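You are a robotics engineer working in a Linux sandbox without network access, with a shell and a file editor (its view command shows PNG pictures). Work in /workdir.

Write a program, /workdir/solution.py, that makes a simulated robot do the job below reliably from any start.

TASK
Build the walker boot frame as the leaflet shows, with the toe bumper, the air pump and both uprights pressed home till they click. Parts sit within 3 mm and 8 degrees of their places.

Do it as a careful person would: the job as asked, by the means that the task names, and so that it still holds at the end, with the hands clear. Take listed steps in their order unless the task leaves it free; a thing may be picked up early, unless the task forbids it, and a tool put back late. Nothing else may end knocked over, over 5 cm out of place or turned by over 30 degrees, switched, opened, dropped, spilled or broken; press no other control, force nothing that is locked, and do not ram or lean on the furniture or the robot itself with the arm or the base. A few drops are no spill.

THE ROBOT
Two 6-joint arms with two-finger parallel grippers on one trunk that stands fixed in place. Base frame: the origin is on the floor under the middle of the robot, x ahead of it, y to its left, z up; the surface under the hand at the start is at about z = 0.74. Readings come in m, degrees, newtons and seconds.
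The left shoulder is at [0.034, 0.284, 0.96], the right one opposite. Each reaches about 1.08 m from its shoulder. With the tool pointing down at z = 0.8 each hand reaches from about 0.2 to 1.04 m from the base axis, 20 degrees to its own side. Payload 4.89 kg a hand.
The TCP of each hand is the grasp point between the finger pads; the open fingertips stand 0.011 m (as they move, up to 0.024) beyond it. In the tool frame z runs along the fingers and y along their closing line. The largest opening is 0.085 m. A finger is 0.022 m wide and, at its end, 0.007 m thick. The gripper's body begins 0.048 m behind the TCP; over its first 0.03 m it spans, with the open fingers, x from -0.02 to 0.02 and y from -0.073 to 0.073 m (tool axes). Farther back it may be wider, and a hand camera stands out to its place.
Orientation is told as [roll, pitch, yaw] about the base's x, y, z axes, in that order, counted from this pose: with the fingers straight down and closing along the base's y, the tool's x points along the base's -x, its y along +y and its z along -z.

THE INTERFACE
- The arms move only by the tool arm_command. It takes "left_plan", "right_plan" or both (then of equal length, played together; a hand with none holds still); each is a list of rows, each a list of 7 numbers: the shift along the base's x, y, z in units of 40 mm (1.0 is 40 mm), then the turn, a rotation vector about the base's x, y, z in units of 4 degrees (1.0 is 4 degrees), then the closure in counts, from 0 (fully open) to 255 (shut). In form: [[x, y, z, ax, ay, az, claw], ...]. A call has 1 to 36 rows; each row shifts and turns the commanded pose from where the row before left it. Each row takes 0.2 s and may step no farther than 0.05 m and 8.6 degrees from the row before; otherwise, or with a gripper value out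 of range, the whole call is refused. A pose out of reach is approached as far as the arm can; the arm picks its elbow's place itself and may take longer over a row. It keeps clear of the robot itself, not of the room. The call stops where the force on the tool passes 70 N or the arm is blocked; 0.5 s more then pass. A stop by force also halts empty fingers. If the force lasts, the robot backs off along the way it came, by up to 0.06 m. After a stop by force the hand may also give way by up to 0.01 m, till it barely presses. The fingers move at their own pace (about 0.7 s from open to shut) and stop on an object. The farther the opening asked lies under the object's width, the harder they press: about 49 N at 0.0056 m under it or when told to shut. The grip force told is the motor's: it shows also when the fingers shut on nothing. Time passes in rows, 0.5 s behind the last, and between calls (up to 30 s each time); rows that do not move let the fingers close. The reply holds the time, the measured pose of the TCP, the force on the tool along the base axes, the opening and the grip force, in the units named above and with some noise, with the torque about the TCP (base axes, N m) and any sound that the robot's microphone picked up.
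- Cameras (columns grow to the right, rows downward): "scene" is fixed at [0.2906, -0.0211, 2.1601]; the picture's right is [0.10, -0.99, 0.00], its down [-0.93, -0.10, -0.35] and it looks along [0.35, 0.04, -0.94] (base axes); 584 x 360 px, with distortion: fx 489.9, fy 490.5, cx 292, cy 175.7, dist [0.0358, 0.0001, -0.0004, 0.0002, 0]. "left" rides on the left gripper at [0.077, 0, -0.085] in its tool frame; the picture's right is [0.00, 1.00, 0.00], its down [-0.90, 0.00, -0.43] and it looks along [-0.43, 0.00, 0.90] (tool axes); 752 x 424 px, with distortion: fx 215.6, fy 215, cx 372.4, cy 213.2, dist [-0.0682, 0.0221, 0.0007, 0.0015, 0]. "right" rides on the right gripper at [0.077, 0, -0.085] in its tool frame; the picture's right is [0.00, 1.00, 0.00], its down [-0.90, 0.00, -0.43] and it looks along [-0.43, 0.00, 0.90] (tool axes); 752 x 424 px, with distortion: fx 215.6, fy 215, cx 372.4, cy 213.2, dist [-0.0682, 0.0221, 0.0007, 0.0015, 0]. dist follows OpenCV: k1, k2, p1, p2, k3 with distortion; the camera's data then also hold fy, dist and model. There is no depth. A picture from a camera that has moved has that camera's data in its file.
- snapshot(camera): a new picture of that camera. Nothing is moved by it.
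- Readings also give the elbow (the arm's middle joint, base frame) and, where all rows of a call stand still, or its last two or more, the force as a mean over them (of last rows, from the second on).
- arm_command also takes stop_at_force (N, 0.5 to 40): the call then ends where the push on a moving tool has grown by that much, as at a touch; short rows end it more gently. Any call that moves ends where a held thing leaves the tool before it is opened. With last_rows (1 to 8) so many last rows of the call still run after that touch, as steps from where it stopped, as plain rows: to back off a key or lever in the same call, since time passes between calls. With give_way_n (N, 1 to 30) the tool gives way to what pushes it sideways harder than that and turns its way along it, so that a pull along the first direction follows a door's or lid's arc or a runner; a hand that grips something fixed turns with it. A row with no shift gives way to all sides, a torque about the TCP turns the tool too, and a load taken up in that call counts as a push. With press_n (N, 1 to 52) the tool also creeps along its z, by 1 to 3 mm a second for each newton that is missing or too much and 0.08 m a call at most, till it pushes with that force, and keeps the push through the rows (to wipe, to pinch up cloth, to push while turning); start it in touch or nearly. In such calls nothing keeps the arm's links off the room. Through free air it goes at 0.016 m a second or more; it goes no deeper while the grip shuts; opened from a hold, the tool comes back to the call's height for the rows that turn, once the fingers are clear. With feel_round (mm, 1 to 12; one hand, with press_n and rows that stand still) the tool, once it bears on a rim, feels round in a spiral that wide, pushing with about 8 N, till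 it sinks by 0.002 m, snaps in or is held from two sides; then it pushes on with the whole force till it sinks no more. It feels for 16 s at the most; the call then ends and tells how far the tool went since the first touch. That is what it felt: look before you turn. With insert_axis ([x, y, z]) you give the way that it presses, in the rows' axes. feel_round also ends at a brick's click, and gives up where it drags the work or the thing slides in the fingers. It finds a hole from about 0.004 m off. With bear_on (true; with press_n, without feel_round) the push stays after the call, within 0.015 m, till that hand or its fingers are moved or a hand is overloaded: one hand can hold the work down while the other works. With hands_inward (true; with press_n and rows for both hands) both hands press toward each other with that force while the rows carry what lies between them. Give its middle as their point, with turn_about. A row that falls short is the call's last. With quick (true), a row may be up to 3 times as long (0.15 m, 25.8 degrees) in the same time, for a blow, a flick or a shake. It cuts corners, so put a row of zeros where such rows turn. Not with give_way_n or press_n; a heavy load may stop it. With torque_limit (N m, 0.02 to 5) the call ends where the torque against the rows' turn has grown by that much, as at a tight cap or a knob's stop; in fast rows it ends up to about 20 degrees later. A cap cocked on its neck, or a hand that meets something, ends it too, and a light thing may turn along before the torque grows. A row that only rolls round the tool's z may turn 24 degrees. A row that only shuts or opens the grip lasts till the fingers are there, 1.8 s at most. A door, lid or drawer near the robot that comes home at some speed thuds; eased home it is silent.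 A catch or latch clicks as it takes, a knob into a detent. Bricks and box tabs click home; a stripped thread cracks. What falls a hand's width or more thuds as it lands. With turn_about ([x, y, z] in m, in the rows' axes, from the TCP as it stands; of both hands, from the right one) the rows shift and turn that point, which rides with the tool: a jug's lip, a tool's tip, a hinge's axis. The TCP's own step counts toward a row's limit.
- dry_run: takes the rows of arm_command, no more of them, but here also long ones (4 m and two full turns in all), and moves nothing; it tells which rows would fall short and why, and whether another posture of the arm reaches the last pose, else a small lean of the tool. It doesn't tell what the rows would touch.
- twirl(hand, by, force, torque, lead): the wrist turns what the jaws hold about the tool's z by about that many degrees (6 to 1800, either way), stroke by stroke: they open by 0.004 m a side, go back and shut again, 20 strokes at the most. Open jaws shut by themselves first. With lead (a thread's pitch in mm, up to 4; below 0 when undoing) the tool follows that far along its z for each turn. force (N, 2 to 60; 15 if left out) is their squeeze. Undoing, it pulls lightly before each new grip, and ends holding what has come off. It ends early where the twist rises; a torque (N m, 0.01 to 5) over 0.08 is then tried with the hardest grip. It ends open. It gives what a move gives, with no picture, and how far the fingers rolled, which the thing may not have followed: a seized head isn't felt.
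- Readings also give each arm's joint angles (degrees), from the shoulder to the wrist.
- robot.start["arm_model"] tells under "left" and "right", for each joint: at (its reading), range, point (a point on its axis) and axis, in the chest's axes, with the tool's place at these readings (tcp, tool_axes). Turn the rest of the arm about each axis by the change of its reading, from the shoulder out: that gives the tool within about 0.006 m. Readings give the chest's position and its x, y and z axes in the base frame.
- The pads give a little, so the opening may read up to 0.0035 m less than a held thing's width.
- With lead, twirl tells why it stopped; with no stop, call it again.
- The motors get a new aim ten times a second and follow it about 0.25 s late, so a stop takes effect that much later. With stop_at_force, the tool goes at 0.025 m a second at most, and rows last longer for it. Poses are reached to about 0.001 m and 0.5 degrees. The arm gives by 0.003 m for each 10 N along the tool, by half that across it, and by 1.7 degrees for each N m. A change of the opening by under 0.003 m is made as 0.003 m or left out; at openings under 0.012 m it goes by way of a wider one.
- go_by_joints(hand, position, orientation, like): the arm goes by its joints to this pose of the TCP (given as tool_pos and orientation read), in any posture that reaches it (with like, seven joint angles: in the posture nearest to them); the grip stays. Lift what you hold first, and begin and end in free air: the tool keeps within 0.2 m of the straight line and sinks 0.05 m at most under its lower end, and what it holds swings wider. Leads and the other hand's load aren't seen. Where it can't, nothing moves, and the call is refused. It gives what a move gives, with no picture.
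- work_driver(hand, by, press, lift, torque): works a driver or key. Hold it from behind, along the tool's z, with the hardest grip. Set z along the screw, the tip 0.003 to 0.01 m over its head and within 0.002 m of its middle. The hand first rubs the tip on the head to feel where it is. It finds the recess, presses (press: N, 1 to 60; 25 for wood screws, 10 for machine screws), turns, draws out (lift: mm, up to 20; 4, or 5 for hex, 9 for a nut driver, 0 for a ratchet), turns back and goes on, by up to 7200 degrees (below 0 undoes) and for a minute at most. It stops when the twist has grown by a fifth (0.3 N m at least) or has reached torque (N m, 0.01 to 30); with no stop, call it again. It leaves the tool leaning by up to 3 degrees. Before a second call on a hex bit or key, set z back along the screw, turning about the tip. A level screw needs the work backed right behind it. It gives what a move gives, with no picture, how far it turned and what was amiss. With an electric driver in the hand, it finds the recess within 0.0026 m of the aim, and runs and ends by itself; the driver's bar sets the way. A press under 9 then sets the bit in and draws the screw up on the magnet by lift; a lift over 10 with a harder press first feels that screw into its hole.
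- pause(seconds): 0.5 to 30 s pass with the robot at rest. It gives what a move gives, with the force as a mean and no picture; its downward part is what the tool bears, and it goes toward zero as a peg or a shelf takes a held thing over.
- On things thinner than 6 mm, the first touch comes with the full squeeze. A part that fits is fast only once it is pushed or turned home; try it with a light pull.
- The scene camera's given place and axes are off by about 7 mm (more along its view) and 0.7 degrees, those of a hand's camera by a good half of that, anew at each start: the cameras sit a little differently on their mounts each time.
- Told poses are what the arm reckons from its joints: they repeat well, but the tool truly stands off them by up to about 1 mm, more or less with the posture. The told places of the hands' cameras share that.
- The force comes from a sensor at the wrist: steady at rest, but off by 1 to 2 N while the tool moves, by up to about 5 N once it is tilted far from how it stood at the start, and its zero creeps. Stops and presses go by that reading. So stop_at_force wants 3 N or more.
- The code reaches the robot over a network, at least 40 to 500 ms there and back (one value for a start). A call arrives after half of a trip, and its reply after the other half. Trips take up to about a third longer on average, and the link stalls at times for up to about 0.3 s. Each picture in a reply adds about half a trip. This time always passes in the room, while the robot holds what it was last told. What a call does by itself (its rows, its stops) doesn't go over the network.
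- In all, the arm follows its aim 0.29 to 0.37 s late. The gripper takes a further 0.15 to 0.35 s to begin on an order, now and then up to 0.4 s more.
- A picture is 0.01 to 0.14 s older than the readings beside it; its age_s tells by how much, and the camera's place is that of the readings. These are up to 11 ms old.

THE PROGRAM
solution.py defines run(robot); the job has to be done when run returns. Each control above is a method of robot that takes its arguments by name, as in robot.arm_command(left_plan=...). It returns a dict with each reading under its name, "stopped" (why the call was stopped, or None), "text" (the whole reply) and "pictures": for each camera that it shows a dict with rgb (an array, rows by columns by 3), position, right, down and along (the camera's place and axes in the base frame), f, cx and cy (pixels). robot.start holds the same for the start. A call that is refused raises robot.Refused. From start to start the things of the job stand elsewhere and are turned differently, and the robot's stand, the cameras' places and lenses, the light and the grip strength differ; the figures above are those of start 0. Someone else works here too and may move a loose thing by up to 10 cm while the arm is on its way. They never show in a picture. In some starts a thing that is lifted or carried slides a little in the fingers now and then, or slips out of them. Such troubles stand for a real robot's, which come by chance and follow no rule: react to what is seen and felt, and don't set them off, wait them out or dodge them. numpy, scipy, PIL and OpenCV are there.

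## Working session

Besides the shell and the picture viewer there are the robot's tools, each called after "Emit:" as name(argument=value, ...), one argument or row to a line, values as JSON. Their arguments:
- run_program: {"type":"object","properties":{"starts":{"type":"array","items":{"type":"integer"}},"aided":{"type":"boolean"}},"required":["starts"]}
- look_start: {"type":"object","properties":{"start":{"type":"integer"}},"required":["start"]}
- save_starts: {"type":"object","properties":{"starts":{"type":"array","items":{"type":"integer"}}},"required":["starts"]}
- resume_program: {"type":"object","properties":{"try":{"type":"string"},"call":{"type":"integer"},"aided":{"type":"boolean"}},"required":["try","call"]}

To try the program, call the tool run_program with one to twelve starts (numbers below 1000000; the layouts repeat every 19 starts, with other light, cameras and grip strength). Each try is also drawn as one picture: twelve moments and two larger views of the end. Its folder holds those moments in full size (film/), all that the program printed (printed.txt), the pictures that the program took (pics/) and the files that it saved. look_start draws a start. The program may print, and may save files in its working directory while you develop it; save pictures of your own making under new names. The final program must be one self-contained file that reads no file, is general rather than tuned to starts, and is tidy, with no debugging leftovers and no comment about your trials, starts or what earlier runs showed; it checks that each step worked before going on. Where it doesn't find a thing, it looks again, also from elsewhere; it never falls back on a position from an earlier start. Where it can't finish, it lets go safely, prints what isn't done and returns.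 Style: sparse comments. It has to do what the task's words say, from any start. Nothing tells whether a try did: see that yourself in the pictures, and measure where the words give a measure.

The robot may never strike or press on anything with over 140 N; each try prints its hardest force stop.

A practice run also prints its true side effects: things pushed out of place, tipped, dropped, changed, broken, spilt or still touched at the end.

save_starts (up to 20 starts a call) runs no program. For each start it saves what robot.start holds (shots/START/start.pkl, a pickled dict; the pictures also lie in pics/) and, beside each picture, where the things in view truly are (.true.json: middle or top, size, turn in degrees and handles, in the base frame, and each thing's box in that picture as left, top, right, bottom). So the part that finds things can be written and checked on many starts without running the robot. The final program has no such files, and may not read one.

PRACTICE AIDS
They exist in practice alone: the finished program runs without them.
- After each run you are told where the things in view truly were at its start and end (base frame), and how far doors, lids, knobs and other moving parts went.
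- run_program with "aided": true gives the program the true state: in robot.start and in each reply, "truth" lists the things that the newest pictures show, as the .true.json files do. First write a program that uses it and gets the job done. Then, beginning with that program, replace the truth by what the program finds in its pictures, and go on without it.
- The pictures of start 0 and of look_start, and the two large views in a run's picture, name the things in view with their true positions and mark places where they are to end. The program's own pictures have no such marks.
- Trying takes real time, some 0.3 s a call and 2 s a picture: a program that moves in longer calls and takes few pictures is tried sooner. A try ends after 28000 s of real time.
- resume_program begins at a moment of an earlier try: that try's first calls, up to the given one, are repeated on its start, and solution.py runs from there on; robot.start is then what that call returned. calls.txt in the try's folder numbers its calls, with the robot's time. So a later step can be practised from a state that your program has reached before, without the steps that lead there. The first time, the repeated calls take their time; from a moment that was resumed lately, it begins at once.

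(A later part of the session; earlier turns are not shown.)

```bash
cd /workdir && ls && wc -l src/*.py && cat build.sh dev.sh full.txt drop2.txt sm.sh lg.sh
```

```text
V.pkl
__pycache__
b1.py
b2.py
body.py
build.sh
c1.py
cal0.py
cal1.py
cal2.py
ckpt
d1.py
d2.py
d3.py
dev.py
dev.sh
dist.py
dl.py
drop.txt
drop2.txt
dv_survey.py
ed.py
efit.py
f1.py
f2.py
fallen
full.txt
fv.py
gr.py
harness.py
helpers.py
kin.py
lens0.pkl
lens1.pkl
lg.sh
lib.py
mont.py
off.py
p2.py
p3.py
pics
plan1.py
r1.py
r2.py
r3.py
r4.py
r5.py
runs
s1.py
s2.py
s3.py
s4.py
s5.py
sec.sh
shots
show.py
sm.sh
solution.py
src
src_v1
src_v2
start0
t1.py
t2.py
t3.py
tab.py
tab2.py
v
wg.py
xlib.py
  114 src/a_geom.py
  184 src/b_shapes.py
  338 src/c_vision.py
  229 src/d_arm.py
  132 src/e_parts.py
  257 src/f_scene.py
  186 src/g_handling.py
  337 src/h_job.py
 1777 total
#!/bin/bash
# usage: build.sh [tail.py]
cd /workdir; cat src/[a-z]_*.py > lib.py; cat lib.py $@ > solution.py; python -m py_compile solution.py
#!/bin/bash
# usage: dev.sh  (body of def go(j) on stdin)
cd /workdir; cat src/[a-z]_*.py > lib.py; python -m py_compile lib.py
{ echo "import sys; sys.path.insert(0,'/workdir')"; echo "from harness import *"; cat; echo; echo "def run(robot): session(robot,getattr(lib,'Job',Scene),go)"; } > solution.py; python -m py_compile solution.py
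def go(j):
    lib.print=lambda *a: log('!!',*a)
    try:
        j.take_stock(); save(j,'stock')
        j.persist(j.draw_shell,j.shell); save(j,'shell')
        for p in j.steps:
            j.persist(j.fit_part,p); j.shell.shape.colour+=' '+p.shape.colour; save(j,p.name)
    except Trouble as e: log('!! STOPPED',e); print('STOPPED',e); save(j,'')
    log('END'); j.finish(); print('missing',[p.name for p in j.steps if not p.placed])
import random
ARMED=[None,0]
_send=lib.Arm.send
def send(self,strides,**o):
    if self.held is ARMED[0] and self.held and ARMED[1]>0 and len(strides)>3 and np.abs(strides).sum()>60 and not o and random.random()<P:
            k=max(1,int(random.uniform(.05,.98)*len(strides))); ARMED[1]-=1; c=self.claw
            _send(self,strides[:k]); log('!! DROP at',pp(self.tool@self.held.grip))
            self.claw=counts(self.held.hold.open+3); _send(self,np.zeros((3,6))); self.claw=c; _send(self,np.zeros((3,6)))
            return 'the held thing left the tool'
    return _send(self,strides,**o)
lib.Arm.send=send
def go(j):
    lib.print=lambda *a: log('!!',*a)
    random.seed(int(j.reply['left_tool_pos'][0]*1e4)+SEED)
    if not j.surveyed:
        j.take_stock(); j.persist(j.draw_shell,j.shell); save(j,'shell')
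    for p in j.steps:
        if p.placed: continue
        ARMED[:]=p,N(p)
        try:
            j.persist(j.fit_part,p); j.shell.shape.colour+=' '+p.shape.colour; save(j,p.name)
        except Trouble as e:
            log('!! STOPPED',e); print('STOPPED',e); pickle.dump(state(j),open('stop_%s.pkl'%p.name.replace(' ','_'),'wb'))
            if p not in j.sleeves: break
            j.finish()
        if p.name==LAST: save(j,''); return
    save(j,''); log('END'); j.finish(); print('missing',[p.name for p in j.steps if not p.placed])
#!/bin/bash
# summary of runs
for d in "$@"; do echo == $d; W=${W:-130} /workdir/lg.sh $d '!!|checkpoint|>> (secure|pat_down|relay|lay_aside)|<< (seated False|work_out)|slid by|Error' | grep -v "was stopped: the held" | sed 's/== checkpoint /OK /' | uniq | head -${N:-60}; done
#!/bin/bash
# compact log of the last (or given) run: lg.sh [dir|-] [grep pattern]
cd /workdir; d=$1; [ -z "$d" -o "$d" = - ] && d=$(ls -d runs/* | tail -1)
grep -E "${2:-.}" $d/log.txt | grep -v ' snap ' | grep -Ev 'MOVED.* (88[345]|89[234]|94[89]|950|99[567])\].*->.* (88[345]|89[234]|94[89]|950|99[567])\]' | sed -E "s/\{'stop_at_force': ([0-9.]+)\}/sf\1/; s/stopped in row ([0-9]+) \((left|right) hand\): the force on the tool changed.*/TOUCH r\1/; s/-0\.0+([] ])/0\1/g; s/([[ ])0\.0+([] ])/\10\2/g; s/\[-?0 -?0 -?0\]//g; s/, 'insert_axis': \[0, 0, -1\]//; s/ T\[[^]]*\]//; s/ +/ /g" | cut -c1-${W:-210}
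```

```bash
cd /workdir && cat src/h_job.py
```

```text
# ---------------------------------------------------------------- the work

AT_SEAT = (1.5, 1.5, 0.4, 0.1, 0.1, 0.4)


class Job(Handler):

    def workable(self, pose, margin):
        """Whether every step could be done with the shell at this pose."""
        actual, todo = self.shell.pose, [part for part in self.steps if not part.placed]
        self.shell.pose = pose
        try:
            for part in todo:
                options = self.fitting_holds(part)
                if not options or part in self.uprights and not self.way_to_take(part, part.home, options, margin):
                    return False
                arm, hold = options[0]
                if part.steady_at and self.steadying_pose(arm, part, pose @ part.seat @ hold.tool) is None:
                    return False
                part.placed = True
            return True
        finally:
            self.shell.pose = actual
            for part in todo:
                part.placed = False

    def shell_place(self):
        """A pose for the shell in which the arms reach all its seats, and to which the way is free."""
        shell, others = self.shell, self.boxes(self.shell, *self.fitted())
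        start = shell.settled()
        offsets = itertools.product(range(-20, 21, 10), range(-60, 61, 15), (0, 4, -4))
        poses = [shift(895 + x, 80 + y, TABLE) @ turn(Z, -78 + yaw)
                 for x, y, yaw in sorted(offsets, key=lambda by: norm(np.multiply(by, (1, 0.5, 3))))]
        for (margin, brush), pose in itertools.product(((8, 0), (4, 0), (3, 30)), poses):
            rooms = [gap(stepped(start, share * stride(start, pose)) @ shell.shape.boxes, others)
                     for share in np.linspace(0, 1, 7)]
            if rooms[-1] > margin and min(rooms) + brush > min(margin, rooms[0] - 1) and self.workable(pose, margin):
                return pose
        raise Trouble("there is no place for the shell")

    def draw_shell(self, shell):
        """Draws the shell by its near socket to where the arms can work on it."""
        arm, goal = self.left, self.shell_place()
        if max(np.divide(apart(shell.pose, goal), (5, 2))) < 1:
            return
        if self.uprights[1].placed:
            raise Trouble("the shell cannot be taken hold of")
        hold = Hold(hand_pose((SOCKET_X, -SOCKET_Y, 73), 180), 18.9, spare=10)
        self.pick(arm, shell, hold, shell.pose)
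        arm.step(3 * Z)
        arm.move(shift(z=3) @ goal @ inv(shell.grip), pace=12)
        arm.step(-3 * Z)
        self.release(arm, hold.open)
        arm.step(55 * Z)
        self.refit(shell, [self.look(arm)], LOOSELY)
        if not self.workable(shell.pose, 2.5):
            raise Trouble("the shell has not come to its place")

    def steadying_pose(self, arm, part, tool):
        """Where the other hand can hold the shell down while this one works at the given pose."""
        helper, (*point, end) = self.other(arm), part.steady_at
        busy = np.concatenate([arm.body(arm.solve(shift(z=z) @ tool), 55) for z in (0, part.entry + 30)])
        for lean, side in itertools.product((0, 10, 20, 30, 40), (0, 30) if end else (0, -30, -60, -90)):
            pose = self.shell.pose @ Hold(tips_over(*point, end + side, lean), 0).tool
            joints = helper.solve(pose)
            if joints is not None and helper.solve(shift(z=25) @ pose) is not None:
                body = helper.body(joints, 0)
                if gap(body, busy) > 15 and gap(shift(z=4) @ body, self.boxes(part)) > 1:
                    return pose
        return None

    def steady(self, arm, part):
        """The other hand comes to rest on the shell, so that this does not rock while the part is pressed in."""
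        tool = self.shell.pose @ part.seated_tool
        reached = all(arm.solve(shift(z=z) @ tool) is not None for z in (0, part.entry + 30))
        pose = self.steadying_pose(arm, part, tool) if reached else None
        if pose is None:
            raise Trouble("no hand can hold the shell down")
        self.touch(self.other(arm), pose)
        self.other(arm).bear(12)

    def touch(self, arm, pose, opening=0, rise=25):
        arm.claw = counts(opening)
        self.travel(arm, shift(z=rise) @ pose)
        arm.tare()
        arm.move(shift(z=-6) @ pose, stop_at_force=4)

    def post(self, part):
        return self.uprights[int(part.seat[1, 3] < 0)]

    def fit_post(self, part, view, spread):
        """How the upright under the part stands off its reckoned pose, as a fit."""
        post = self.post(part)
        stand = self.where(post)
        blockers = np.concatenate([self.boxes(post), *self.carried()])
        return adjust(Fit(post.shape, stand, spread, blockers, stand @ shift(x=200)), [view])

    def hover(self, part, height):
        return shift(z=part.entry + height) @ self.shell.pose @ part.seated_tool

    def choose_slant(self, arm, part):
        """Foam that droops in the fingers is left as slanted as the arm's reach needs it."""
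        for angle in (0, -2, -4, -6, -8) if part in self.foams else ():
            part.slant = shift(15) @ turn(Y, angle) @ shift(-15)
            if arm.solve(self.hover(part, 36)) is not None:
                return

    def aim(self, arm, part):
        """Hovers over the seat and measures it and the held part in the same pictures. Returns the seat's pose."""
        views = []
        for height in (32, 13 if part in self.sleeves else 7):
            arm.move(self.hover(part, height), stop_at_force=8)
            views.append(self.look(arm))
            if not self.check_grip(arm, views[-1]) or max(np.divide(apart(inv(part.grip), part.hold.tool), 15)) > 1:
                raise Trouble(f"the {part.name} sits badly in the fingers")
            self.refit(self.shell, views, AT_SEAT, self.shell.pose @ shift(*part.seat[:3, 3]), 0.28)
        seat = self.shell.pose @ part.seat
        if part in self.sleeves:
            self.aim_from_aside(arm, part)
            fit = self.fit_post(part, views[-1], (0.1, 0.1, 0.7, 0.03, 0.2, 0.03))
            seat = fit.pose @ inv(fit.first) @ seat
        return seat

    def aim_from_aside(self, arm, part):
        """The holding hand sees an upright edge on; the other one sees how the part stands along its width."""
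        top, facing = carry(self.where(self.post(part)), 215 * X), heading(-self.shell.pose[:3, 1])
        stances = [(facing + side, lean) for side in (20, 35, 5) for lean in (35, 25, 45)]
        view = self.look_at(self.other(arm), top, [240], stances)
        if view is None:
            return
        view.fingers = np.concatenate([view.tool @ finger_boxes(self.other(arm).opening),
                                       arm.tool @ finger_boxes(arm.opening)])
        post = self.fit_post(part, view, (2, 2, 1, 0.03, 0.03, 0.4))
        seen = post.pose @ inv(post.first) @ arm.tool
        fit = follow(Fit(part.shape, seen @ part.grip, (2, 0.05, 2, 0.03, 1, 0.03), self.boxes(), seen), view)
        if min(post.support, fit.support) > 0.5:
            part.grip = inv(seen) @ fit.pose

    def slide_in(self, arm, part, seat):
        """Lowers the held part to its seat. Returns the height over the seat at which it stops."""
        shell = seat @ inv(part.seat)

        def tool(offset, z):
            return shell @ shift(*offset, z) @ part.seated_tool

        def place():
            return (arm.tool[:3, 3] - tool((0, 0), 0)[:3, 3]) @ shell[:3, :3]

        def go(offset, z):
            arm.move(tool(offset, z), stop_at_force=8 if part.clicks else 3.5)
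            if not self.holding(arm):
                raise Trouble(f"the {part.name} is not in the fingers")

        def feel_past(level, play, doubt):
            """Where the part catches on an edge, tries the likeliest offset that is not yet ruled out."""
            offsets = grid([[-3, -3], [3.05, 3.05]], 0.1, 0)[..., :2]
            chance = np.exp(-norm(offsets / doubt, axis=2))
            for _ in range(16):
                odds = cv2.GaussianBlur(chance, (0, 0), 3)
                offset = offsets[np.unravel_index(odds.argmax(), odds.shape)]
                go(offset, level + 3)
                go(offset, level - 9)
                if place()[2] < level - 3.5:
                    return offset
                chance[(abs(offsets - place()[:2]) < play).all(2)] *= 0.07
            raise Trouble(f"the {part.name} does not go on")

        arm.tare()
        offset = feel_past(part.entry, part.play, 0.8)
        if part.shoulder:
            offset = feel_past(part.shoulder, (0.45, 9), (0.7, 0.01))
        go(offset, -3)
        return place()[2]

    def press_home(self, arm, due, helper=None):
        """Presses harder and harder until the clicks are as many as are due. Says whether they came."""
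        for _ in range(16):
            if self.clicks >= due or arm.force[2] > 54:
                break
            if helper:
                helper.bear(np.clip(arm.force[2] + 10, 28, 50))
            arm.lean_on(arm.force[2] + 10)
        arm.bear(0)
        return self.clicks >= due

    def secure(self, first, due):
        """Presses the uprights home again after one has come out of its catch."""
        for post in sorted(set(self.uprights) & set(self.fitted()), key=lambda post: post is not first):
            top = carry(self.where(post), (215 + 4 * self.sleeves[self.uprights.index(post) - 2].placed) * X)
            poses = [Hold(tips_over(*top, heading(-self.shell.pose[:3, 1]), lean), 0).tool for lean in (0, 10, 20, 30)]
            for arm, pose in itertools.product(self.arms, poses):
                if self.clicks < due and all(arm.solve(shift(z=z) @ pose) is not None for z in (0, 25)):
                    self.park(self.other(arm))
                    self.touch(arm, pose)
                    self.press_home(arm, due)
                    arm.step(25 * Z)
                    break
        if self.clicks < due:
            print("An upright was pressed again, but no click was heard.")
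        self.clicks = due

    def pat_down(self, arm, part):
        """Presses foam down on both sides of the pegs."""
        pose = self.where(part) @ Hold(tips_over(15, 0, part.shape.size[2], 180, 7), 18).tool
        self.touch(arm, pose, 18, part.entry + 10)
        arm.bear(7)
        arm.step(45 * Z)

    def seated(self, part, views, within=3.2):
        seat, blockers = self.shell.pose @ part.seat, self.boxes(part)
        fit = adjust(Fit(part.shape, seat, (0.7, 0.7, 3, 0.7, 1.5, 1), blockers), views)
        coloured = part in self.uprights or max(view.tinge(part.shape, fit.pose, blockers) for view in views) > 0
        return coloured and fit.support > 0.45 and norm(fit.change[:3]) < within and norm(fit.change[3:6]) < 5

    def fit_part(self, part):
        arm = self.fetch(part)
        helper = self.other(arm) if part.steady_at else None
        self.choose_slant(arm, part)
        self.travel(arm, self.hover(part, 32))
        if helper:
            self.steady(arm, part)
        seat, due = self.aim(arm, part), self.clicks_due(part)
        try:
            height = self.slide_in(arm, part, seat)
            if height > (5 if part in self.sleeves else 18) or part.clicks and not self.press_home(arm, due, helper):
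                raise Trouble(f"the {part.name} does not go home")
        except Trouble:
            arm.step((self.hover(part, 5)[2, 3] - arm.tool[2, 3]) * Z, 20)
            raise
        self.release(arm, part.hold.width + 4 if part in self.foams else part.hold.open)
        part.placed = True
        arm.step(-45 * arm.tool[:3, 2])
        if helper:
            helper.step(50 * Z)
        if part in self.foams and not self.seated(part, [self.look(arm)], 2):
            self.pat_down(arm, part)
        elif part in self.foams or part.clicks:
            return
        if not self.seated(part, [self.look(arm)]):
            part.placed = False
            raise Trouble(f"the {part.name} is not in its seat")

    def clicks_due(self, *parts):
        return sum(part.clicks for part in {*self.fitted(), *parts})

    def check_shell(self):
        """Follows the shell if it has been moved, looking from well above its uprights."""
        shell, arm = self.shell, self.nearest_arm(self.shell.middle)
        views = [self.look_at(arm, shell.middle, [400], [(side, lean) for lean in (0, 10, 20, 30)]) for side in (190, 120)]
        try:
            self.refit(shell, list(filter(None, views)) or [self.look(arm)], LOOSELY)
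        except Trouble:
            self.locate(shell, shell.middle)

    def recover(self, again):
        """Lifts the hands clear and finds out how things stand. A part that fails 'again' in one grip is taken anew."""
        part, before = self.focus, self.shell.pose
        for arm in self.arms:
            if not self.parked(arm):
                arm.step(30 * Z)
        holder = next((arm for arm in self.arms if arm.held), None)
        kept = holder and self.holding(holder, self.look(holder))
        if kept and not again:
            return
        if kept:
            self.lay_aside(holder)
        elif holder:
            self.release(holder, part.hold.open)
        if not kept and part is not self.shell and not part.placed:
            if part.pose is not None:
                part.last_seen, part.pose = part.middle, None
            self.check_shell()
            self.retrieve(part)
        else:
            self.check_shell()
        if part is not self.shell and max(np.divide(apart(before, self.shell.pose), (10, 4))) > 1 \
                and not self.workable(self.shell.pose, 2.5):
            self.draw_shell(self.shell)

    def retrieve(self, part):
        """Finds a part that was lost from sight. It may have fallen into its seat."""
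        seat = self.shell.pose @ part.seat
        middle = carry(seat, part.shape.middle)
        if norm((part.last_seen - middle)[:2]) < 40 and part is next(step for step in self.steps if not step.placed):
            views = self.look_around(self.nearest_arm(middle), part, middle)
            if views and self.seated(part, views):
                part.pose = part.rest = seat
                part.placed = not part.clicks or self.clicks >= self.clicks_due(part)
                return
        self.search(part, part.last_seen)

    def persist(self, step, part):
        self.focus, failed = part, []
        for attempt in range(14):
            try:
                if attempt:
                    self.recover(failed[-2:] == [self.picks] * 2)
                if not part.placed:
                    step(part)
                if self.clicks < self.clicks_due():
                    self.secure(self.post(part), self.clicks_due())
                return
            except Trouble as trouble:
                print(f"Trouble: {trouble}.")
                failed.append(self.picks)
        raise Trouble(f"the {part.name} could not be put in its place")

    def build(self):
        self.take_stock()
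        self.persist(self.draw_shell, self.shell)
        for part in self.steps:
            self.persist(self.fit_part, part)
            self.shell.shape.colour += " " + part.shape.colour

    def finish(self):
        """Puts down what is still held and takes the hands away."""
        for arm in sorted(self.arms, key=lambda arm: not arm.held):
            try:
                if arm.held:
                    self.lay_aside(arm)
                self.park(arm)
            except Trouble:
                if arm.held:
                    arm.step((TABLE + 20 - arm.tool[2, 3]) * Z, stop_at_force=4)
                    self.release(arm, arm.held.hold.open)
                arm.step(80 * Z)


def run(robot):
    job = Job(robot)
    try:
        job.build()
    except Trouble as trouble:
        print(f"Stopped: {trouble}.")
    job.finish()
    missing = [part.name for part in job.steps if not part.placed]
    print(f"Not fitted: {', '.join(missing)}." if missing else "The walker boot frame is built.")
```

```bash
cd /workdir && cat src/g_handling.py
```

```text
# ---------------------------------------------------------------- taking, carrying and putting down

IN_HAND = (1.5, 1, 0.8, 0.4, 1.5, 0.6, 0.02)
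HEADINGS = (-90, -110, -70, -135, 90, 70, 110, 45, 180, 0)


class Handler(Scene):

    def fits(self, arm, pose, hold, margin, part, rise=50):
        """Whether the arm can come down to the pose and keep 'margin' from the things beside its fingers."""
        if pose[2, 2] > -0.45 or abs(pose[2, 1]) > 0.6 or norm(pose[:3, 3] - 300 * pose[:3, 2] - arm.pivots[0]) > 1000:
            return False
        under, beside, up = self.ground(part), self.upstanding(part), approach(pose)

        def clear(boxes):
            return gap(boxes, under, 0) > -1 and gap(boxes, beside, margin + 1) > margin

        if not all(clear(shift(*height * up) @ pose @ gripper_boxes(hold.open)) for height in (0, 20, 60, 100, 140)):
            return False
        joints = arm.solve(pose)
        return joints is not None and arm.solve(shift(*rise * up) @ pose) is not None \
            and clear(arm.body(joints, hold.open, loaded=False))

    def fitting_holds(self, part):
        """The arms and holds with which the part can be brought down to its seat."""
        seat = self.shell.pose @ part.seat
        lift = part.entry if part in self.foams else 0
        return [(arm, hold) for hold in part.holds for arm in self.arms
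                if self.fits(arm, shift(z=lift) @ seat @ hold.tool, hold, 1, part, rise=part.entry - lift + 32)]

    def can_take(self, arm, pose, hold, margin, part):
        """Whether the arm can come down to the part and has it in sight on the way."""
        tool, points = pose @ hold.tool, carry(pose, part.shape.points)
        eyes = (carry(tool, MOUNT[:3, 3]) + height * approach(tool) for height in (50, 12))
        return self.fits(arm, tool, hold, margin, part) \
            and all(hidden(eye, points, self.upstanding(part)).mean() < 0.5 for eye in eyes)

    def way_to_take(self, part, pose, options, margin):
        for (arm, hold), alike in itertools.product(options, part.alike):
            if self.can_take(arm, pose @ alike, hold, margin, part):
                return arm, hold, pose @ alike
        return None

    def places(self, part):
        """Free poses in which the part could be put down."""
        shape, board, everything = part.shape, self.board, self.boxes(part)
        sites = [carry(board.pose, (x, 0, 8)) for x in (-10, 15, -35)]
        for x, y in itertools.product((690, 800), (60, -410)):
            sites.append(max(grid([[x, y], [x + 110, y + 420]], 30, TABLE).reshape(-1, 3),
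                             key=lambda site: gap(shift(*site)[None], everything, 90) - 0.02 * abs(site[1])))
        poses = []
        for side, site, yaw in itertools.product(part.sides, sites, HEADINGS):
            pose = turn(Z, yaw) @ side @ shift(*-shape.middle)
            poses.append(shift(*site - carry(pose, shape.points)[:, 2].min() * Z) @ pose)
        poses += [twin.home for twin in self.steps if twin.shape is shape]
        others = self.boxes(part, board)
        return [pose for pose in poses if gap(pose @ shape.boxes, others) > 20
                and gap(shift(z=4) @ pose @ shape.boxes, board.pose @ board.shape.boxes) > 0]

    def relay(self, part, options):
        """Moves the part a step toward lying where and how it can be taken for fitting. Says whether it could."""
        places = self.places(part)
        ways = sorted(itertools.product(part.spares, [part.pose @ alike for alike in part.alike], self.arms),
                      key=lambda way: round((way[1] @ way[0].tool)[2, 2] + 0.25 * way[0].rank, 1))
        for _ in range(3):
            goals = [place for place in places if self.way_to_take(part, place, options, 6)]
            for margin, (hold, pose, arm) in itertools.product((6, 1.5), ways):
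                if self.can_take(arm, pose, hold, margin, part):
                    for place in goals:
                        if self.fits(arm, place @ hold.tool, hold, 6, part):
                            self.pick(arm, part, hold, pose)
                            self.put_down(arm, place)
                            return True
            options = [(arm, hold) for arm, hold in itertools.product(self.arms, part.spares) if hold.rank == 0
                       and any(self.fits(arm, place @ hold.tool, hold, 6, part) for place in goals)]
        return False

    def make_room(self, part):
        """Moves away a loose part that lies close by. Says whether it could."""
        return any(gap(other.pose @ other.shape.boxes, part.pose @ part.shape.boxes) < 20
                   and self.relay(other, self.fitting_holds(other)) for other in self.loose() if other is not part)

    def fetch(self, part):
        """Takes the part with a hold that suits its seat. Returns the arm that holds it."""
        for arm in self.arms:
            if arm.held is part:
                return arm
        options = self.fitting_holds(part)
        if not options:
            raise Trouble(f"the seat of the {part.name} is out of reach")
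        for _ in range(5):
            way = self.way_to_take(part, part.pose, options, 6) or self.way_to_take(part, part.pose, options, 2.5)
            if way:
                self.pick(way[0], part, *way[1:])
                return way[0]
            if not self.relay(part, options) and not self.make_room(part):
                break
        raise Trouble(f"there is no way to take the {part.name}")

    def carried(self):
        return [arm.tool @ arm.held.grip @ arm.held.shape.boxes for arm in self.arms if arm.held]

    def refit(self, part, views, spread=CLOSELY, pivot=None, least=0.42):
        blockers = np.concatenate([self.boxes(part, self.board), *self.carried()])
        fit = adjust(Fit(part.shape, part.settled(), spread, blockers, pivot), views)
        if fit.support < 0.65:
            fit = hopped(fit, views, (5, 5, 0, 0, 0, 0), spread)
        if fit.support < least or fit.latest < 0.7 * least:
            raise Trouble(f"the {part.name} is not where it was")
        part.pose = fit.pose

    def holding(self, arm, view=None):
        """Foam hardly keeps the fingers apart, so it is known by their force and by its colour."""
        part, tip = arm.held, fingertip(arm.opening)
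        if gap(part.grip @ part.shape.boxes, box((-9, 9), (-5, 5), (tip - 35, tip - 1))[None]) > 0:
            return False
        if part in self.foams:
            return view is None or arm.reading("grasp_force") > 0.6 \
                or view.tinge(part.shape, view.tool @ part.grip, ()) > 0.5
        return arm.opening > part.hold.shut + 1.5

    def check_grip(self, arm, view):
        """Measures how the part sits in the fingers. Says whether the picture showed that."""
        part = arm.held
        squash = min(1.0, arm.opening / part.soft) if part.soft and part.hold.width > 35 else 1.0
        fit = Fit(part.shape, view.tool @ part.grip, IN_HAND, self.boxes(), view.tool @ shift(z=12), squash)
        fit = follow(fit, view) if self.holding(arm, view) else fit
        if fit.support > 0.25:
            part.grip = inv(view.tool) @ fit.pose
        if not self.holding(arm, view):
            raise Trouble(f"the {part.name} is not in the fingers")
        return fit.support > 0.25

    def pick(self, arm, part, hold, pose):
        self.focus, self.picks = part, self.picks + 1
        part.rest, part.pose = part.rest @ inv(part.pose) @ pose, pose
        self.park(self.other(arm))
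        arm.claw = counts(hold.open)
        up = approach(pose @ hold.tool)
        self.travel(arm, shift(*50 * up) @ pose @ hold.tool)
        views = [self.look(arm)]
        self.refit(part, views, LOOSELY)
        arm.move(shift(*12 * up) @ part.settled() @ hold.tool, stop_at_force=5)
        views.append(self.look(arm))
        self.refit(part, views)
        arm.move(part.pose @ hold.tool, stop_at_force=5)
        miss = inv(arm.tool) @ part.pose @ hold.tool
        if norm(miss[:3, 3]) > 4:
            raise Trouble(f"something is in the way of the {part.name}")
        for _ in range(2 if part in self.foams else 1):
            arm.jaws(hold.shut)
        part.grip, part.hold, arm.held = shift(miss[0, 3], 0, miss[2, 3]) @ inv(hold.tool), hold, part
        if arm.opening > hold.width + 3.5:
            self.release(arm, hold.open)
            raise Trouble(f"the {part.name} does not lie as it seemed")
        if part is not self.shell:
            off = part.middle - carry(self.shell.pose @ part.seat, part.shape.middle)
            arm.step(max(25, (part.entry + 20 - off[2]) * (norm(off[:2]) < 15)) * Z)
            self.check_grip(arm, self.look(arm))

    def release(self, arm, opening):
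        part = arm.held
        part.pose, part.grip, arm.held = arm.tool @ part.grip, None, None
        arm.jaws(opening)

    def put_down(self, arm, place):
        part = arm.held
        self.park(self.other(arm))
        self.travel(arm, shift(z=25) @ place @ inv(part.grip))
        self.check_grip(arm, self.look(arm))
        arm.move(shift(z=20) @ place @ inv(part.grip), stop_at_force=5)
        arm.move(shift(z=-3) @ place @ inv(part.grip), stop_at_force=3.5)
        self.release(arm, part.hold.open)
        part.rest = place
        arm.step(45 * Z)

    def lay_aside(self, arm):
        part = arm.held
        options = self.fitting_holds(part)
        places = [place for place in self.places(part)
                  if self.fits(arm, shift(z=8) @ place @ inv(part.grip), part.hold, 6, part)]
        if not places:
            raise Trouble(f"there is no place for the {part.name}")
        self.put_down(arm, next((place for place in places if self.way_to_take(part, place, options, 6)), places[0]))
```

```bash
cd /workdir && cat src/f_scene.py src/d_arm.py
```

```text
# ---------------------------------------------------------------- keeping track of the things

ROOM = [box((600, 1300), (-700, 700), (600, TABLE)), box((1115, 1300), (380, 700), (600, 870)),
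        box((1240, 1300), (-700, 700), (600, 1300))]
UNSEEN = [box((600, 1300), (-700, 700), (600, 840)), box((1060, 1300), (-700, 700), (600, 1000))]
SURVEY = {"left": [(790, 410), (960, 300), (900, 70), (730, 150)], "right": [(770, -310), (940, -260), (760, -80)]}
FARTHER = [(1040, 140), (1020, -60), (680, 480), (680, -440), (1030, 480), (1000, -440)]
PARK = {"left": hand_pose((560, 480, 1000), 180), "right": hand_pose((560, -480, 1000), 180)}
OVERHEAD = [(180, lean) for lean in (0, 10, 20, 30, 40)]
AROUND = list(itertools.product(range(0, 360, 30), range(-45, 31, 15)))
ROUGHLY, LOOSELY, CLOSELY = (5, 5, 4, 0.5, 0.5, 5), (4, 4, 0.8, 0.2, 0.2, 4), (1.5, 1.5, 0.6, 0.15, 0.15, 1.5)


class Scene:
    """The robot and what it knows of the table."""

    def __init__(self, robot):
        self.robot, self.reply = robot, robot.start
        self.left, self.right = self.arms = Arm(self, "left"), Arm(self, "right")
        self.shell = Part("shell", shell_shape())
        self.leaflet = Part("leaflet", leaflet_shape())
        self.board = Part("board", board_shape())
        self.insole, self.pump, self.bumper, self.uprights = insole(), pump(), bumper(), uprights()
        self.foams = [self.insole, *wedges()]
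        self.sleeves = (sleeves("wide guide", guide_shape("black", 75, 39.2), 85, shoulder=65)
                        + sleeves("narrow guide", guide_shape("blue", 69, 33.2), 150)
                        + sleeves("tip", tip_shape(), 199, through=False))
        self.steps = [*self.foams, self.pump, self.bumper, *self.uprights, *self.sleeves]
        self.parts = [self.shell, self.leaflet, *self.steps, self.board]
        self.surveyed = False
        self.focus = None
        self.clicks = self.picks = 0

    def other(self, arm):
        return self.right if arm is self.left else self.left

    def where(self, part):
        return self.shell.pose @ part.seat if part.placed else part.pose

    def fitted(self):
        return [part for part in self.steps if part.placed]

    def loose(self):
        return [part for part in self.steps if part.pose is not None and part.grip is None and not part.placed]

    def boxes(self, *without):
        """Boxes round the things that are known and not held."""
        return self.boxes_of(part for part in self.parts if part not in without)

    def boxes_of(self, parts):
        known = [part for part in parts if part.placed or part.pose is not None and part.grip is None]
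        return np.concatenate([np.empty((0, 4, 4))] + [self.where(part) @ part.shape.boxes for part in known])

    def ground(self, part):
        """Boxes round the flat things on which the part may lie."""
        flats = [flat for flat in (self.board, *self.foams) if flat is not part]
        return np.concatenate([ROOM[:1], self.boxes_of(flats), self.shell.pose @ self.shell.shape.boxes[:1]])

    def upstanding(self, part):
        """Boxes round all else that is about the part."""
        return np.concatenate([ROOM[1:], self.boxes(part, self.board, self.shell, *self.foams),
                               self.shell.pose @ self.shell.shape.boxes[1:]])

    def obstacles(self, arm):
        other = self.other(arm)
        return np.concatenate([ROOM + UNSEEN * (not self.surveyed), self.boxes(), other.body(other.joints)])

    def travel(self, arm, goal):
        arm.travel(goal, self.obstacles(arm))

    def parked(self, arm):
        return apart(arm.tool, PARK[arm.name])[0] < 5

    def park(self, arm):
        if not self.parked(arm):
            self.travel(arm, PARK[arm.name])

    def look(self, arm):
        """A picture in which the other arm counts as blocking the sight."""
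        view, other = arm.look(), self.other(arm)
        view.fingers = np.concatenate([view.fingers, other.body(other.joints)])
        return view

    def stands(self, arm, target, distances, stances):
        """The free poses of the tool from which its camera is aimed at the target."""
        obstacles = self.obstacles(arm)
        for distance, (side, lean) in itertools.product(distances, stances):
            goal = viewpoint(target, distance, side, lean)
            joints = arm.solve(goal)
            if joints is not None and gap(arm.body(joints), obstacles) > 12:
                yield goal

    def look_from(self, arm, goals):
        """A view from the first of these poses to which there is a way, or None."""
        obstacles = self.obstacles(arm)
        for goal in goals:
            if arm.route(goal, obstacles):
                arm.travel(goal, obstacles)
                return self.look(arm)
        return None

    def look_at(self, arm, target, distances=(300,), stances=OVERHEAD):
        return self.look_from(arm, self.stands(arm, target, distances, stances))

    def nearest_arm(self, place):
        """The arm nearest to the place, with its fingers open and the other one out of its way."""
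        arm = min(self.arms, key=lambda arm: norm(arm.pivots[0, :2] - place[:2]))
        self.park(self.other(arm))
        arm.claw = counts(60)
        return arm

    def look_around(self, arm, part, target):
        """Views of the part at the target, with nothing in between and from directions far apart."""
        points, blockers = target + 0.4 * part.shape.size.min() * np.vstack([np.eye(3), -np.eye(3)]), self.upstanding(part)
        views = []

        def merit(goal):
            eye = carry(goal, MOUNT[:3, 3])
            novelty = min([0.5] + [norm(unit(eye - target) - unit(view.eye - target)) for view in views])
            return novelty - hidden(eye, points, blockers, 10).mean() - norm(eye - target) / 900 \
                - apart(arm.tool, goal)[1] / 1500

        goals = list(self.stands(arm, target, (190, 250, 320), AROUND))
        for _ in range(4):
            views += filter(None, [self.look_from(arm, sorted(goals, key=merit, reverse=True)[:8])])
        return views

    def overviews(self, near):
        """Views from above a place, then from all over the table."""
        near = np.clip(near[:2], *WORKTOP)
        for place in [near, *sorted([*SURVEY["left"], *SURVEY["right"], *FARTHER], key=lambda p: norm(p - near))]:
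            place = np.array([*place, TABLE])
            arm = self.nearest_arm(place)
            view = self.look_at(arm, place, (300, 380, 440))
            if view:
                yield arm, view, place

    def find(self, part, views, corners=WORKTOP, spread=LOOSELY):
        """Searches the views for the part, resting as it did, and notes its pose. Says whether it was there."""
        aboard = self.fitted() if part is self.shell else []
        taken = self.boxes(*self.parts) if part is self.board else self.boxes(part, self.board, *aboard)
        best, least = None, 1.05 if part in (self.leaflet, self.board) else 1.2
        for view in views:
            for score, pose in spot(view, part.shape, part.rest, taken, corners)[:3]:
                if score + 1 > least:
                    fit = adjust(Fit(part.shape, pose, spread, taken), [view])
                    merit = (score + fit.support) * min(1, 0.7 + fit.seen / 100)
                    if merit > least and gap(fit.pose @ part.shape.boxes, taken) > -4:
                        best, least = fit.pose, merit
        if best is not None:
            part.pose = best
        return best is not None

    def locate(self, part, near):
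        for _, view, place in self.overviews(near):
            if self.find(part, [view], place[:2] + [[-220], [220]]):
                return view
        raise Trouble(f"the {part.name} was not found")

    def refresh(self, view):
        """Follows the loose parts in the view that have been moved."""
        for part in self.loose():
            blockers = self.boxes(part, self.board)
            if norm(part.middle - view.eye) < 450 and view.open_to(part.middle[None], blockers)[0]:
                fit = adjust(Fit(part.shape, part.pose, CLOSELY, blockers), [view])
                if fit.seen > 25 and fit.support < 0.4:
                    self.find(part, [view], part.around(130))

    def lowered(self, part, pose):
        """The level pose at the height at which the part rests on what is under its middle portion."""
        pose, ground = shift(z=TABLE - carry(pose, part.shape.points)[:, 2].min()) @ pose, self.ground(part)
        middle = shift(*carry(pose, part.shape.middle))
        foot = middle @ np.diag([0.6, 0.6, 1, 1]) @ inv(middle) @ pose @ part.shape.boxes
        return shift(z=next(z for z in itertools.count() if gap(shift(z=z) @ foot, ground) > -0.7)) @ pose

    def work_out(self, part, views, eye, place):
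        """How a part lies that the eye saw in front of the place, as a fit. Most lie flat on one of their faces."""
        shape, blockers = part.shape, self.boxes(self.board)
        half = 110 + 0.8 * shape.size.max()
        shadows = [Shadow(view, shape, self.upstanding(part), place, half, half / 130) for view in views]

        def best(poses, spread):
            fits = (adjust(Fit(shape, pose, spread, blockers), views) for pose in poses)
            return hopped(max(fits, key=lambda fit: fit.seen * (fit.support - 0.4)), views, (6, 6, 0, 0, 0, 0), spread)

        flips = [np.eye(4), *(shape.turned(axis, 180) for axis in (X, Y, Z))]
        free = best([pose @ flip for pose in outlined(shape, shadows, eye, place) for flip in flips], (3, 3, 3, 6, 6, 6))
        middle = shift(*carry(free.pose, shape.middle)) @ turn(Z, heading(free.pose[:3, int(abs(free.pose[2, 0]) > 0.7)]))
        flat = best([self.lowered(part, shift(x, y) @ middle @ frame(spin) @ shift(*-shape.middle))
                     for spin in Rotation.create_group("O").as_matrix() for x in (-7, 0, 7) for y in (-7, 0, 7)],
                    (4, 4, 1, 0.05, 0.05, 4))
        return flat if flat.support > free.support - 0.06 else free

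    def search(self, part, near):
        """Looks for a part that may have fallen and lie anyhow."""
        part.pose, tried = None, []
        for arm, view, middle in self.overviews(near):
            self.refresh(view)
            for place in Shadow(view, part.shape, self.upstanding(part), middle, 260, 2).peaks(3):
                if sum(norm(place - other) < 30 for other in tried) > 1:
                    continue
                tried.append(place)
                views = [view, *self.look_around(arm, part, place + 25 * unit(view.eye - place))]
                fit = self.work_out(part, views, view.eye, place)
                tinge = np.mean([view.tinge(part.shape, fit.pose, fit.blockers) for view in views])
                if len(views) > 1 and fit.seen > 50 and fit.support > 0.5 and tinge > 0 \
                        and gap(fit.pose @ part.shape.boxes, self.boxes(self.board, self.shell, *self.uprights)) > -5:
                    part.pose = part.rest = fit.pose
                    return
        raise Trouble(f"the {part.name} was not found")

    def calibrate(self, arm):
        """Finds the camera's errors by viewing the insole from all round."""
        shape, target = self.insole.shape, self.insole.middle
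        guesses = {}
        for side, lean, distance in [(180, 20, 190), (100, 0, 250), (60, -25, 170), (0, -30, 200), (-80, 0, 170),
                                     (-120, 20, 230)]:
            view = self.look_at(arm, target, [distance], [(side, lean), (side + 20, lean), (side, lean - 15)])
            if view and self.find(self.insole, [view], self.insole.around(30), ROUGHLY):
                guesses[view] = self.insole.pose
        if len(guesses) < 4:
            return False
        fit = Fit(shape, self.insole.settled(), (8, 8, 0.7, 0.2, 0.2, 3), self.boxes(*self.parts))
        adjust(fit, list(guesses), (2, 3, 1.5, 1.5), arm.lens, guesses)
        self.insole.pose = fit.pose
        return fit.support > 0.75

    def take_stock(self):
        views = []
        for arm in self.arms:
            self.park(self.other(arm))
            views += filter(None, [self.look_at(arm, np.array([*place, TABLE])) for place in SURVEY[arm.name]])
        for part in self.parts:
            if not self.find(part, views, spread=ROUGHLY):
                views.append(self.locate(part, WORKTOP.mean(0)))
            part.pose = part.settled()
        self.surveyed = True
        for arm in self.arms[::-1]:
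            for _ in range(3):
                self.park(self.other(arm))
                if self.calibrate(arm):
                    break
                arm.lens.errors = np.zeros(10)
                self.locate(self.insole, self.insole.middle)
            else:
                raise Trouble(f"the {arm.name} camera could not be checked against the insole")
        board = self.board
        for part in self.parts:
            if part not in (self.insole, board):
                self.find(part, views, part.around(25))
            part.pose = part.home = part.settled()
        fit = Fit(board.shape, board.pose, (8, 8, 0.1, 0.02, 0.02, 2), self.boxes(board))
        board.pose = adjust(fit, views, (8, 5, 3, 1.5)).pose
        if board.pose[:3, 0] @ (self.insole.middle - board.middle) < 0:
            board.pose = board.pose @ turn(Z, 180)


# ---------------------------------------------------------------- the arms

FULL_OPEN = 85.1
JOINTS = [0, 1, 3, 4, 5, 6]


def counts(opening):
    return int(np.clip(round(255 * (1 - opening / FULL_OPEN)), 0, 255))


def fingertip(opening):
    """How far the fingertips stand beyond the TCP."""
    return np.sqrt(57.5 ** 2 - (opening / 2 - 5.7) ** 2) - 33.0


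def finger_boxes(opening):
    tip, inside = fingertip(opening), opening / 2
    boxes = [box((-20, 20), (-30, 30), (-92, -48)), box((-38, 38), (-38, 38), (-165, -92))]
    for s in (-1, 1):
        boxes += [box((-11, 11), (s * inside, s * (inside + 7)), (tip - 7, tip)),
                  box((-13.5, 13.5), (s * inside, s * (inside + 13.5)), (tip - 41, tip - 7)),
                  box((-20, 20), (s * inside, s * (inside + 31)), (tip - 57, tip - 41)),
                  box((-20, 20), (0, s * max(inside + 31, 62)), (-95, tip - 57))]
    return np.array(boxes)


CAMERA_BOXES = np.array([MOUNT @ box((-30, 30), (-8, 42), (-35, 2)), box((-55, -35), (-25, 25), (-127, -80))])


@functools.lru_cache(maxsize=256)
def gripper_boxes(opening):
    return np.concatenate([finger_boxes(opening), CAMERA_BOXES])


class Arm:
    """One arm with its gripper and camera. Poses are kept in the frame that its camera reports."""

    def __init__(self, rig, name):
        self.rig, self.name = rig, name
        start = rig.reply
        model = start["arm_model"][name]
        chest = frame(np.transpose(start["chest axes"]), np.multiply(start["chest position"], 1000))
        self.rest = np.array(model["at"])[JOINTS]
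        self.limits = np.array(model["range"])[JOINTS] + [4, -4]
        self.limits[2, 0] = 14
        self.pivots = carry(chest, np.array(model["point"])[JOINTS] * 1000)
        self.axes = unit(np.array(model["axis"])[JOINTS] @ chest[:3, :3].T)
        axes = Rotation.from_matrix(np.transpose(model["tool_axes"])).as_matrix()
        self.rest_tool = chest @ frame(axes, np.multiply(model["tcp"], 1000))
        self.lens = Lens()
        self.bias, self.scatter, self.zero = np.zeros(6), np.zeros(6), np.zeros(3)
        self.claw = 0
        self.held = None
        self.see(start["pictures"][name])

    def reading(self, key):
        return np.array(self.rig.reply[f"{self.name}_{key}"])

    @property
    def told(self):
        axes = Rotation.from_euler("xyz", self.reading("orientation"), degrees=True).as_matrix()
        return frame(axes * [-1, 1, -1], self.reading("tool_pos") * 1000)

    @property
    def tool(self):
        return stepped(self.told, self.bias)

    @property
    def joints(self):
        return self.reading("joint angles")[JOINTS]

    @property
    def opening(self):
        return float(self.reading("grip_width")) * 1000

    def see(self, picture):
        view = View(picture, self.lens, finger_boxes(self.opening))
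        self.bias = stride(self.told, view.tool)
        return view

    def look(self):
        return self.see(self.rig.robot.snapshot(camera=self.name)["pictures"][self.name])

    def forward(self, joints):
        """The tool's pose, and each joint's pivot and axis."""
        spins = Rotation.from_rotvec(self.axes * (joints - self.rest)[:, None], degrees=True).as_matrix()
        pose, pivots, axes = np.eye(4), [], []
        for spin, pivot, axis in zip(spins, self.pivots, self.axes):
            pivots.append(carry(pose, pivot))
            axes.append(pose[:3, :3] @ axis)
            pose = pose @ frame(spin, pivot - spin @ pivot)
        return pose @ self.rest_tool, np.array(pivots), np.array(axes)

    def solve(self, goal):
        """The joint angles for a pose of the tool, or None where it is out of reach."""
        joints = self.rest.copy()
        across = self.rest_tool[:3, :3].T @ goal[:3, 0]
        joints[5] += heading(across) * np.sign(self.axes[5] @ self.rest_tool[:3, 2])
        for _ in range(25):
            tool, pivots, axes = self.forward(joints)
            miss = stride(tool, goal) * [1, 1, 1, 5, 5, 5]
            if norm(miss) < 0.2:
                joints[5] = (joints[5] + 180) % 360 - 180
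                return joints if abs(joints[5]) < self.limits[5, 1] else None
            slopes = np.r_[np.radians(np.cross(axes, tool[:3, 3] - pivots)).T, 5 * axes.T]
            change = np.linalg.solve(slopes.T @ slopes + 0.01 * np.eye(6), slopes.T @ miss)
            joints += change / max(1, abs(change).max() / 25)
            joints[:5] = np.clip(joints[:5], *self.limits[:5].T)
        return None

    def body(self, joints, opening=None, loaded=True):
        """Boxes round the forearm, the wrist, the gripper and what it holds."""
        tool, pivots, _ = self.forward(joints)
        links = [bar(pivots[2], pivots[3], 48, 45), bar(pivots[3], pivots[4], 42, 55),
                 bar(pivots[4], pivots[5], 42, 55), bar(pivots[5], carry(tool, -160 * Z), 40, 10)]
        boxes = [links, tool @ gripper_boxes(self.opening if opening is None else opening)]
        if self.held and loaded:
            boxes.append(tool @ self.held.grip @ self.held.shape.boxes)
        return np.concatenate(boxes)

    def send(self, strides, **options):
        """Plays rows given in mm and degrees. Returns why they were stopped, or None."""
        rows = [[*(row / [40, 40, 40, 4, 4, 4]).tolist(), self.claw] for row in np.array(strides, float)]
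        self.scatter = np.zeros(6)
        for first in range(0, len(rows), 36):
            plan = {f"{self.name}_plan": rows[first:first + 36]}
            try:
                self.rig.reply = self.rig.robot.arm_command(**plan, **options)
            except self.rig.robot.Refused as refusal:
                raise Trouble(f"a move was refused: {refusal}") from refusal
            sounds = str(self.rig.reply.get("heard"))
            self.rig.clicks += -1 if "pop" in sounds else "snap" in sounds
            if self.rig.reply["stopped"]:
                return self.rig.reply["stopped"]
        return None

    def step(self, by, pace=40.0, **options):
        by = np.r_[by, np.zeros(6 - len(by))]
        count = int(np.ceil(max(norm(by[:3]) / pace, norm(by[3:]) / 8, 1)))
        return self.send([by / count] * count, **options)

    def move(self, goal, pace=40.0, **options):
        """A straight move. Most of a small miss is chance, so the next move makes up for only a part of it."""
        stopped = self.step(stride(self.tool, goal) + self.scatter, pace, **options)
        if not stopped and apart(self.tool, goal)[0] < 1.5:
            self.scatter = 0.55 * stride(goal, self.tool)
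        return stopped

    def tare(self):
        self.zero = self.reading("force")

    @property
    def force(self):
        return self.reading("force") - self.zero

    def lean_on(self, push):
        """One step of the springy arm toward pressing straight down with this force."""
        axes = self.tool[:3, :3]
        by = axes @ np.diag([0.22, 0.22, 0.45]) @ axes.T @ (self.force - push * Z)
        self.step(by * min(1, 6 / norm(by)))

    def bear(self, push):
        for _ in range(14):
            if norm(self.force - push * Z) < 3.5 + 0.1 * push:
                break
            self.lean_on(push)

    def jaws(self, opening):
        """Soft things yield by fits and starts, which may end the call before the fingers are there."""
        self.claw = counts(opening)
        for _ in range(4):
            if not self.send(np.zeros((3, 6))):
                break

    def raised(self, pose, height):
        """Joint angles above a pose, drawn in toward the shoulder as far as the reach needs it."""
        inward = unit((self.pivots[0] - pose[:3, 3]) * [1, 1, 0])
        for back in range(0, int(height) + 1, 15):
            joints = self.solve(shift(*(back * inward + height * Z)) @ pose)
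            if joints is not None:
                return joints
        return None

    def course(self, stations):
        """Joint angles in small steps from station to station."""
        course = [stations[0]]
        for a, b in zip(stations, stations[1:]):
            poses = [self.forward(joints)[0] for joints in np.linspace(a, b, 7)]
            longest = max(max(np.divide(apart(p, q), (40, 7.5))) for p, q in zip(poses, poses[1:]))
            course += list(np.linspace(a, b, int(np.ceil(6.01 * longest)) + 1)[1:])
        return course

    def route(self, goal, obstacles):
        """The lowest course to the goal that keeps clear of the obstacles, or None."""
        start, end = self.joints, self.solve(goal)
        if end is None:
            return None
        ends = [(self.forward(joints)[0][:3, 3], gap(self.body(joints), obstacles)) for joints in (start, end)]

        def clear(joints, margin):
            place = self.forward(joints)[0][:3, 3]
            wanted = min(margin, *(room - 1 + 0.2 * max(0, norm(place - near) - 60) for near, room in ends))
            return gap(self.body(joints), obstacles, 20) >= wanted

        low, high = sorted((self.tool[2, 3], goal[2, 3]))
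        for margin, level in itertools.product((18, 9, 4), [low, *(high + np.array([0, 30, 60, 110, 170, 240]))]):
            up, down = ([self.raised(pose, height) for height in np.arange(level - pose[2, 3], 5, -60)]
                        for pose in (self.tool, goal))
            if all(joints is not None for joints in up + down):
                course = self.course([start, *up[::-1], *down, end])
                halves = [(a + b) / 2 for a, b in zip(course, course[1:])]
                if all(clear(joints, margin) for joints in course[1:-1] + halves):
                    return course
        return None

    def travel(self, goal, obstacles):
        course = self.route(goal, obstacles)
        if course is None:
            raise Trouble(f"the {self.name} arm finds no free way")
        poses = [self.forward(joints)[0] for joints in course]
        first, last = stride(poses[0], self.tool), stride(poses[-1], goal)
        poses = [stepped(pose, miss) for pose, miss in zip(poses, np.linspace(first, last, len(poses)))]
        stopped = self.send([stride(a, b) for a, b in zip(poses, poses[1:])])
        if not stopped and apart(self.tool, goal)[0] > 3:
            stopped = self.move(goal)
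        if stopped:
            raise Trouble(f"the {self.name} arm was stopped: {stopped}")
```

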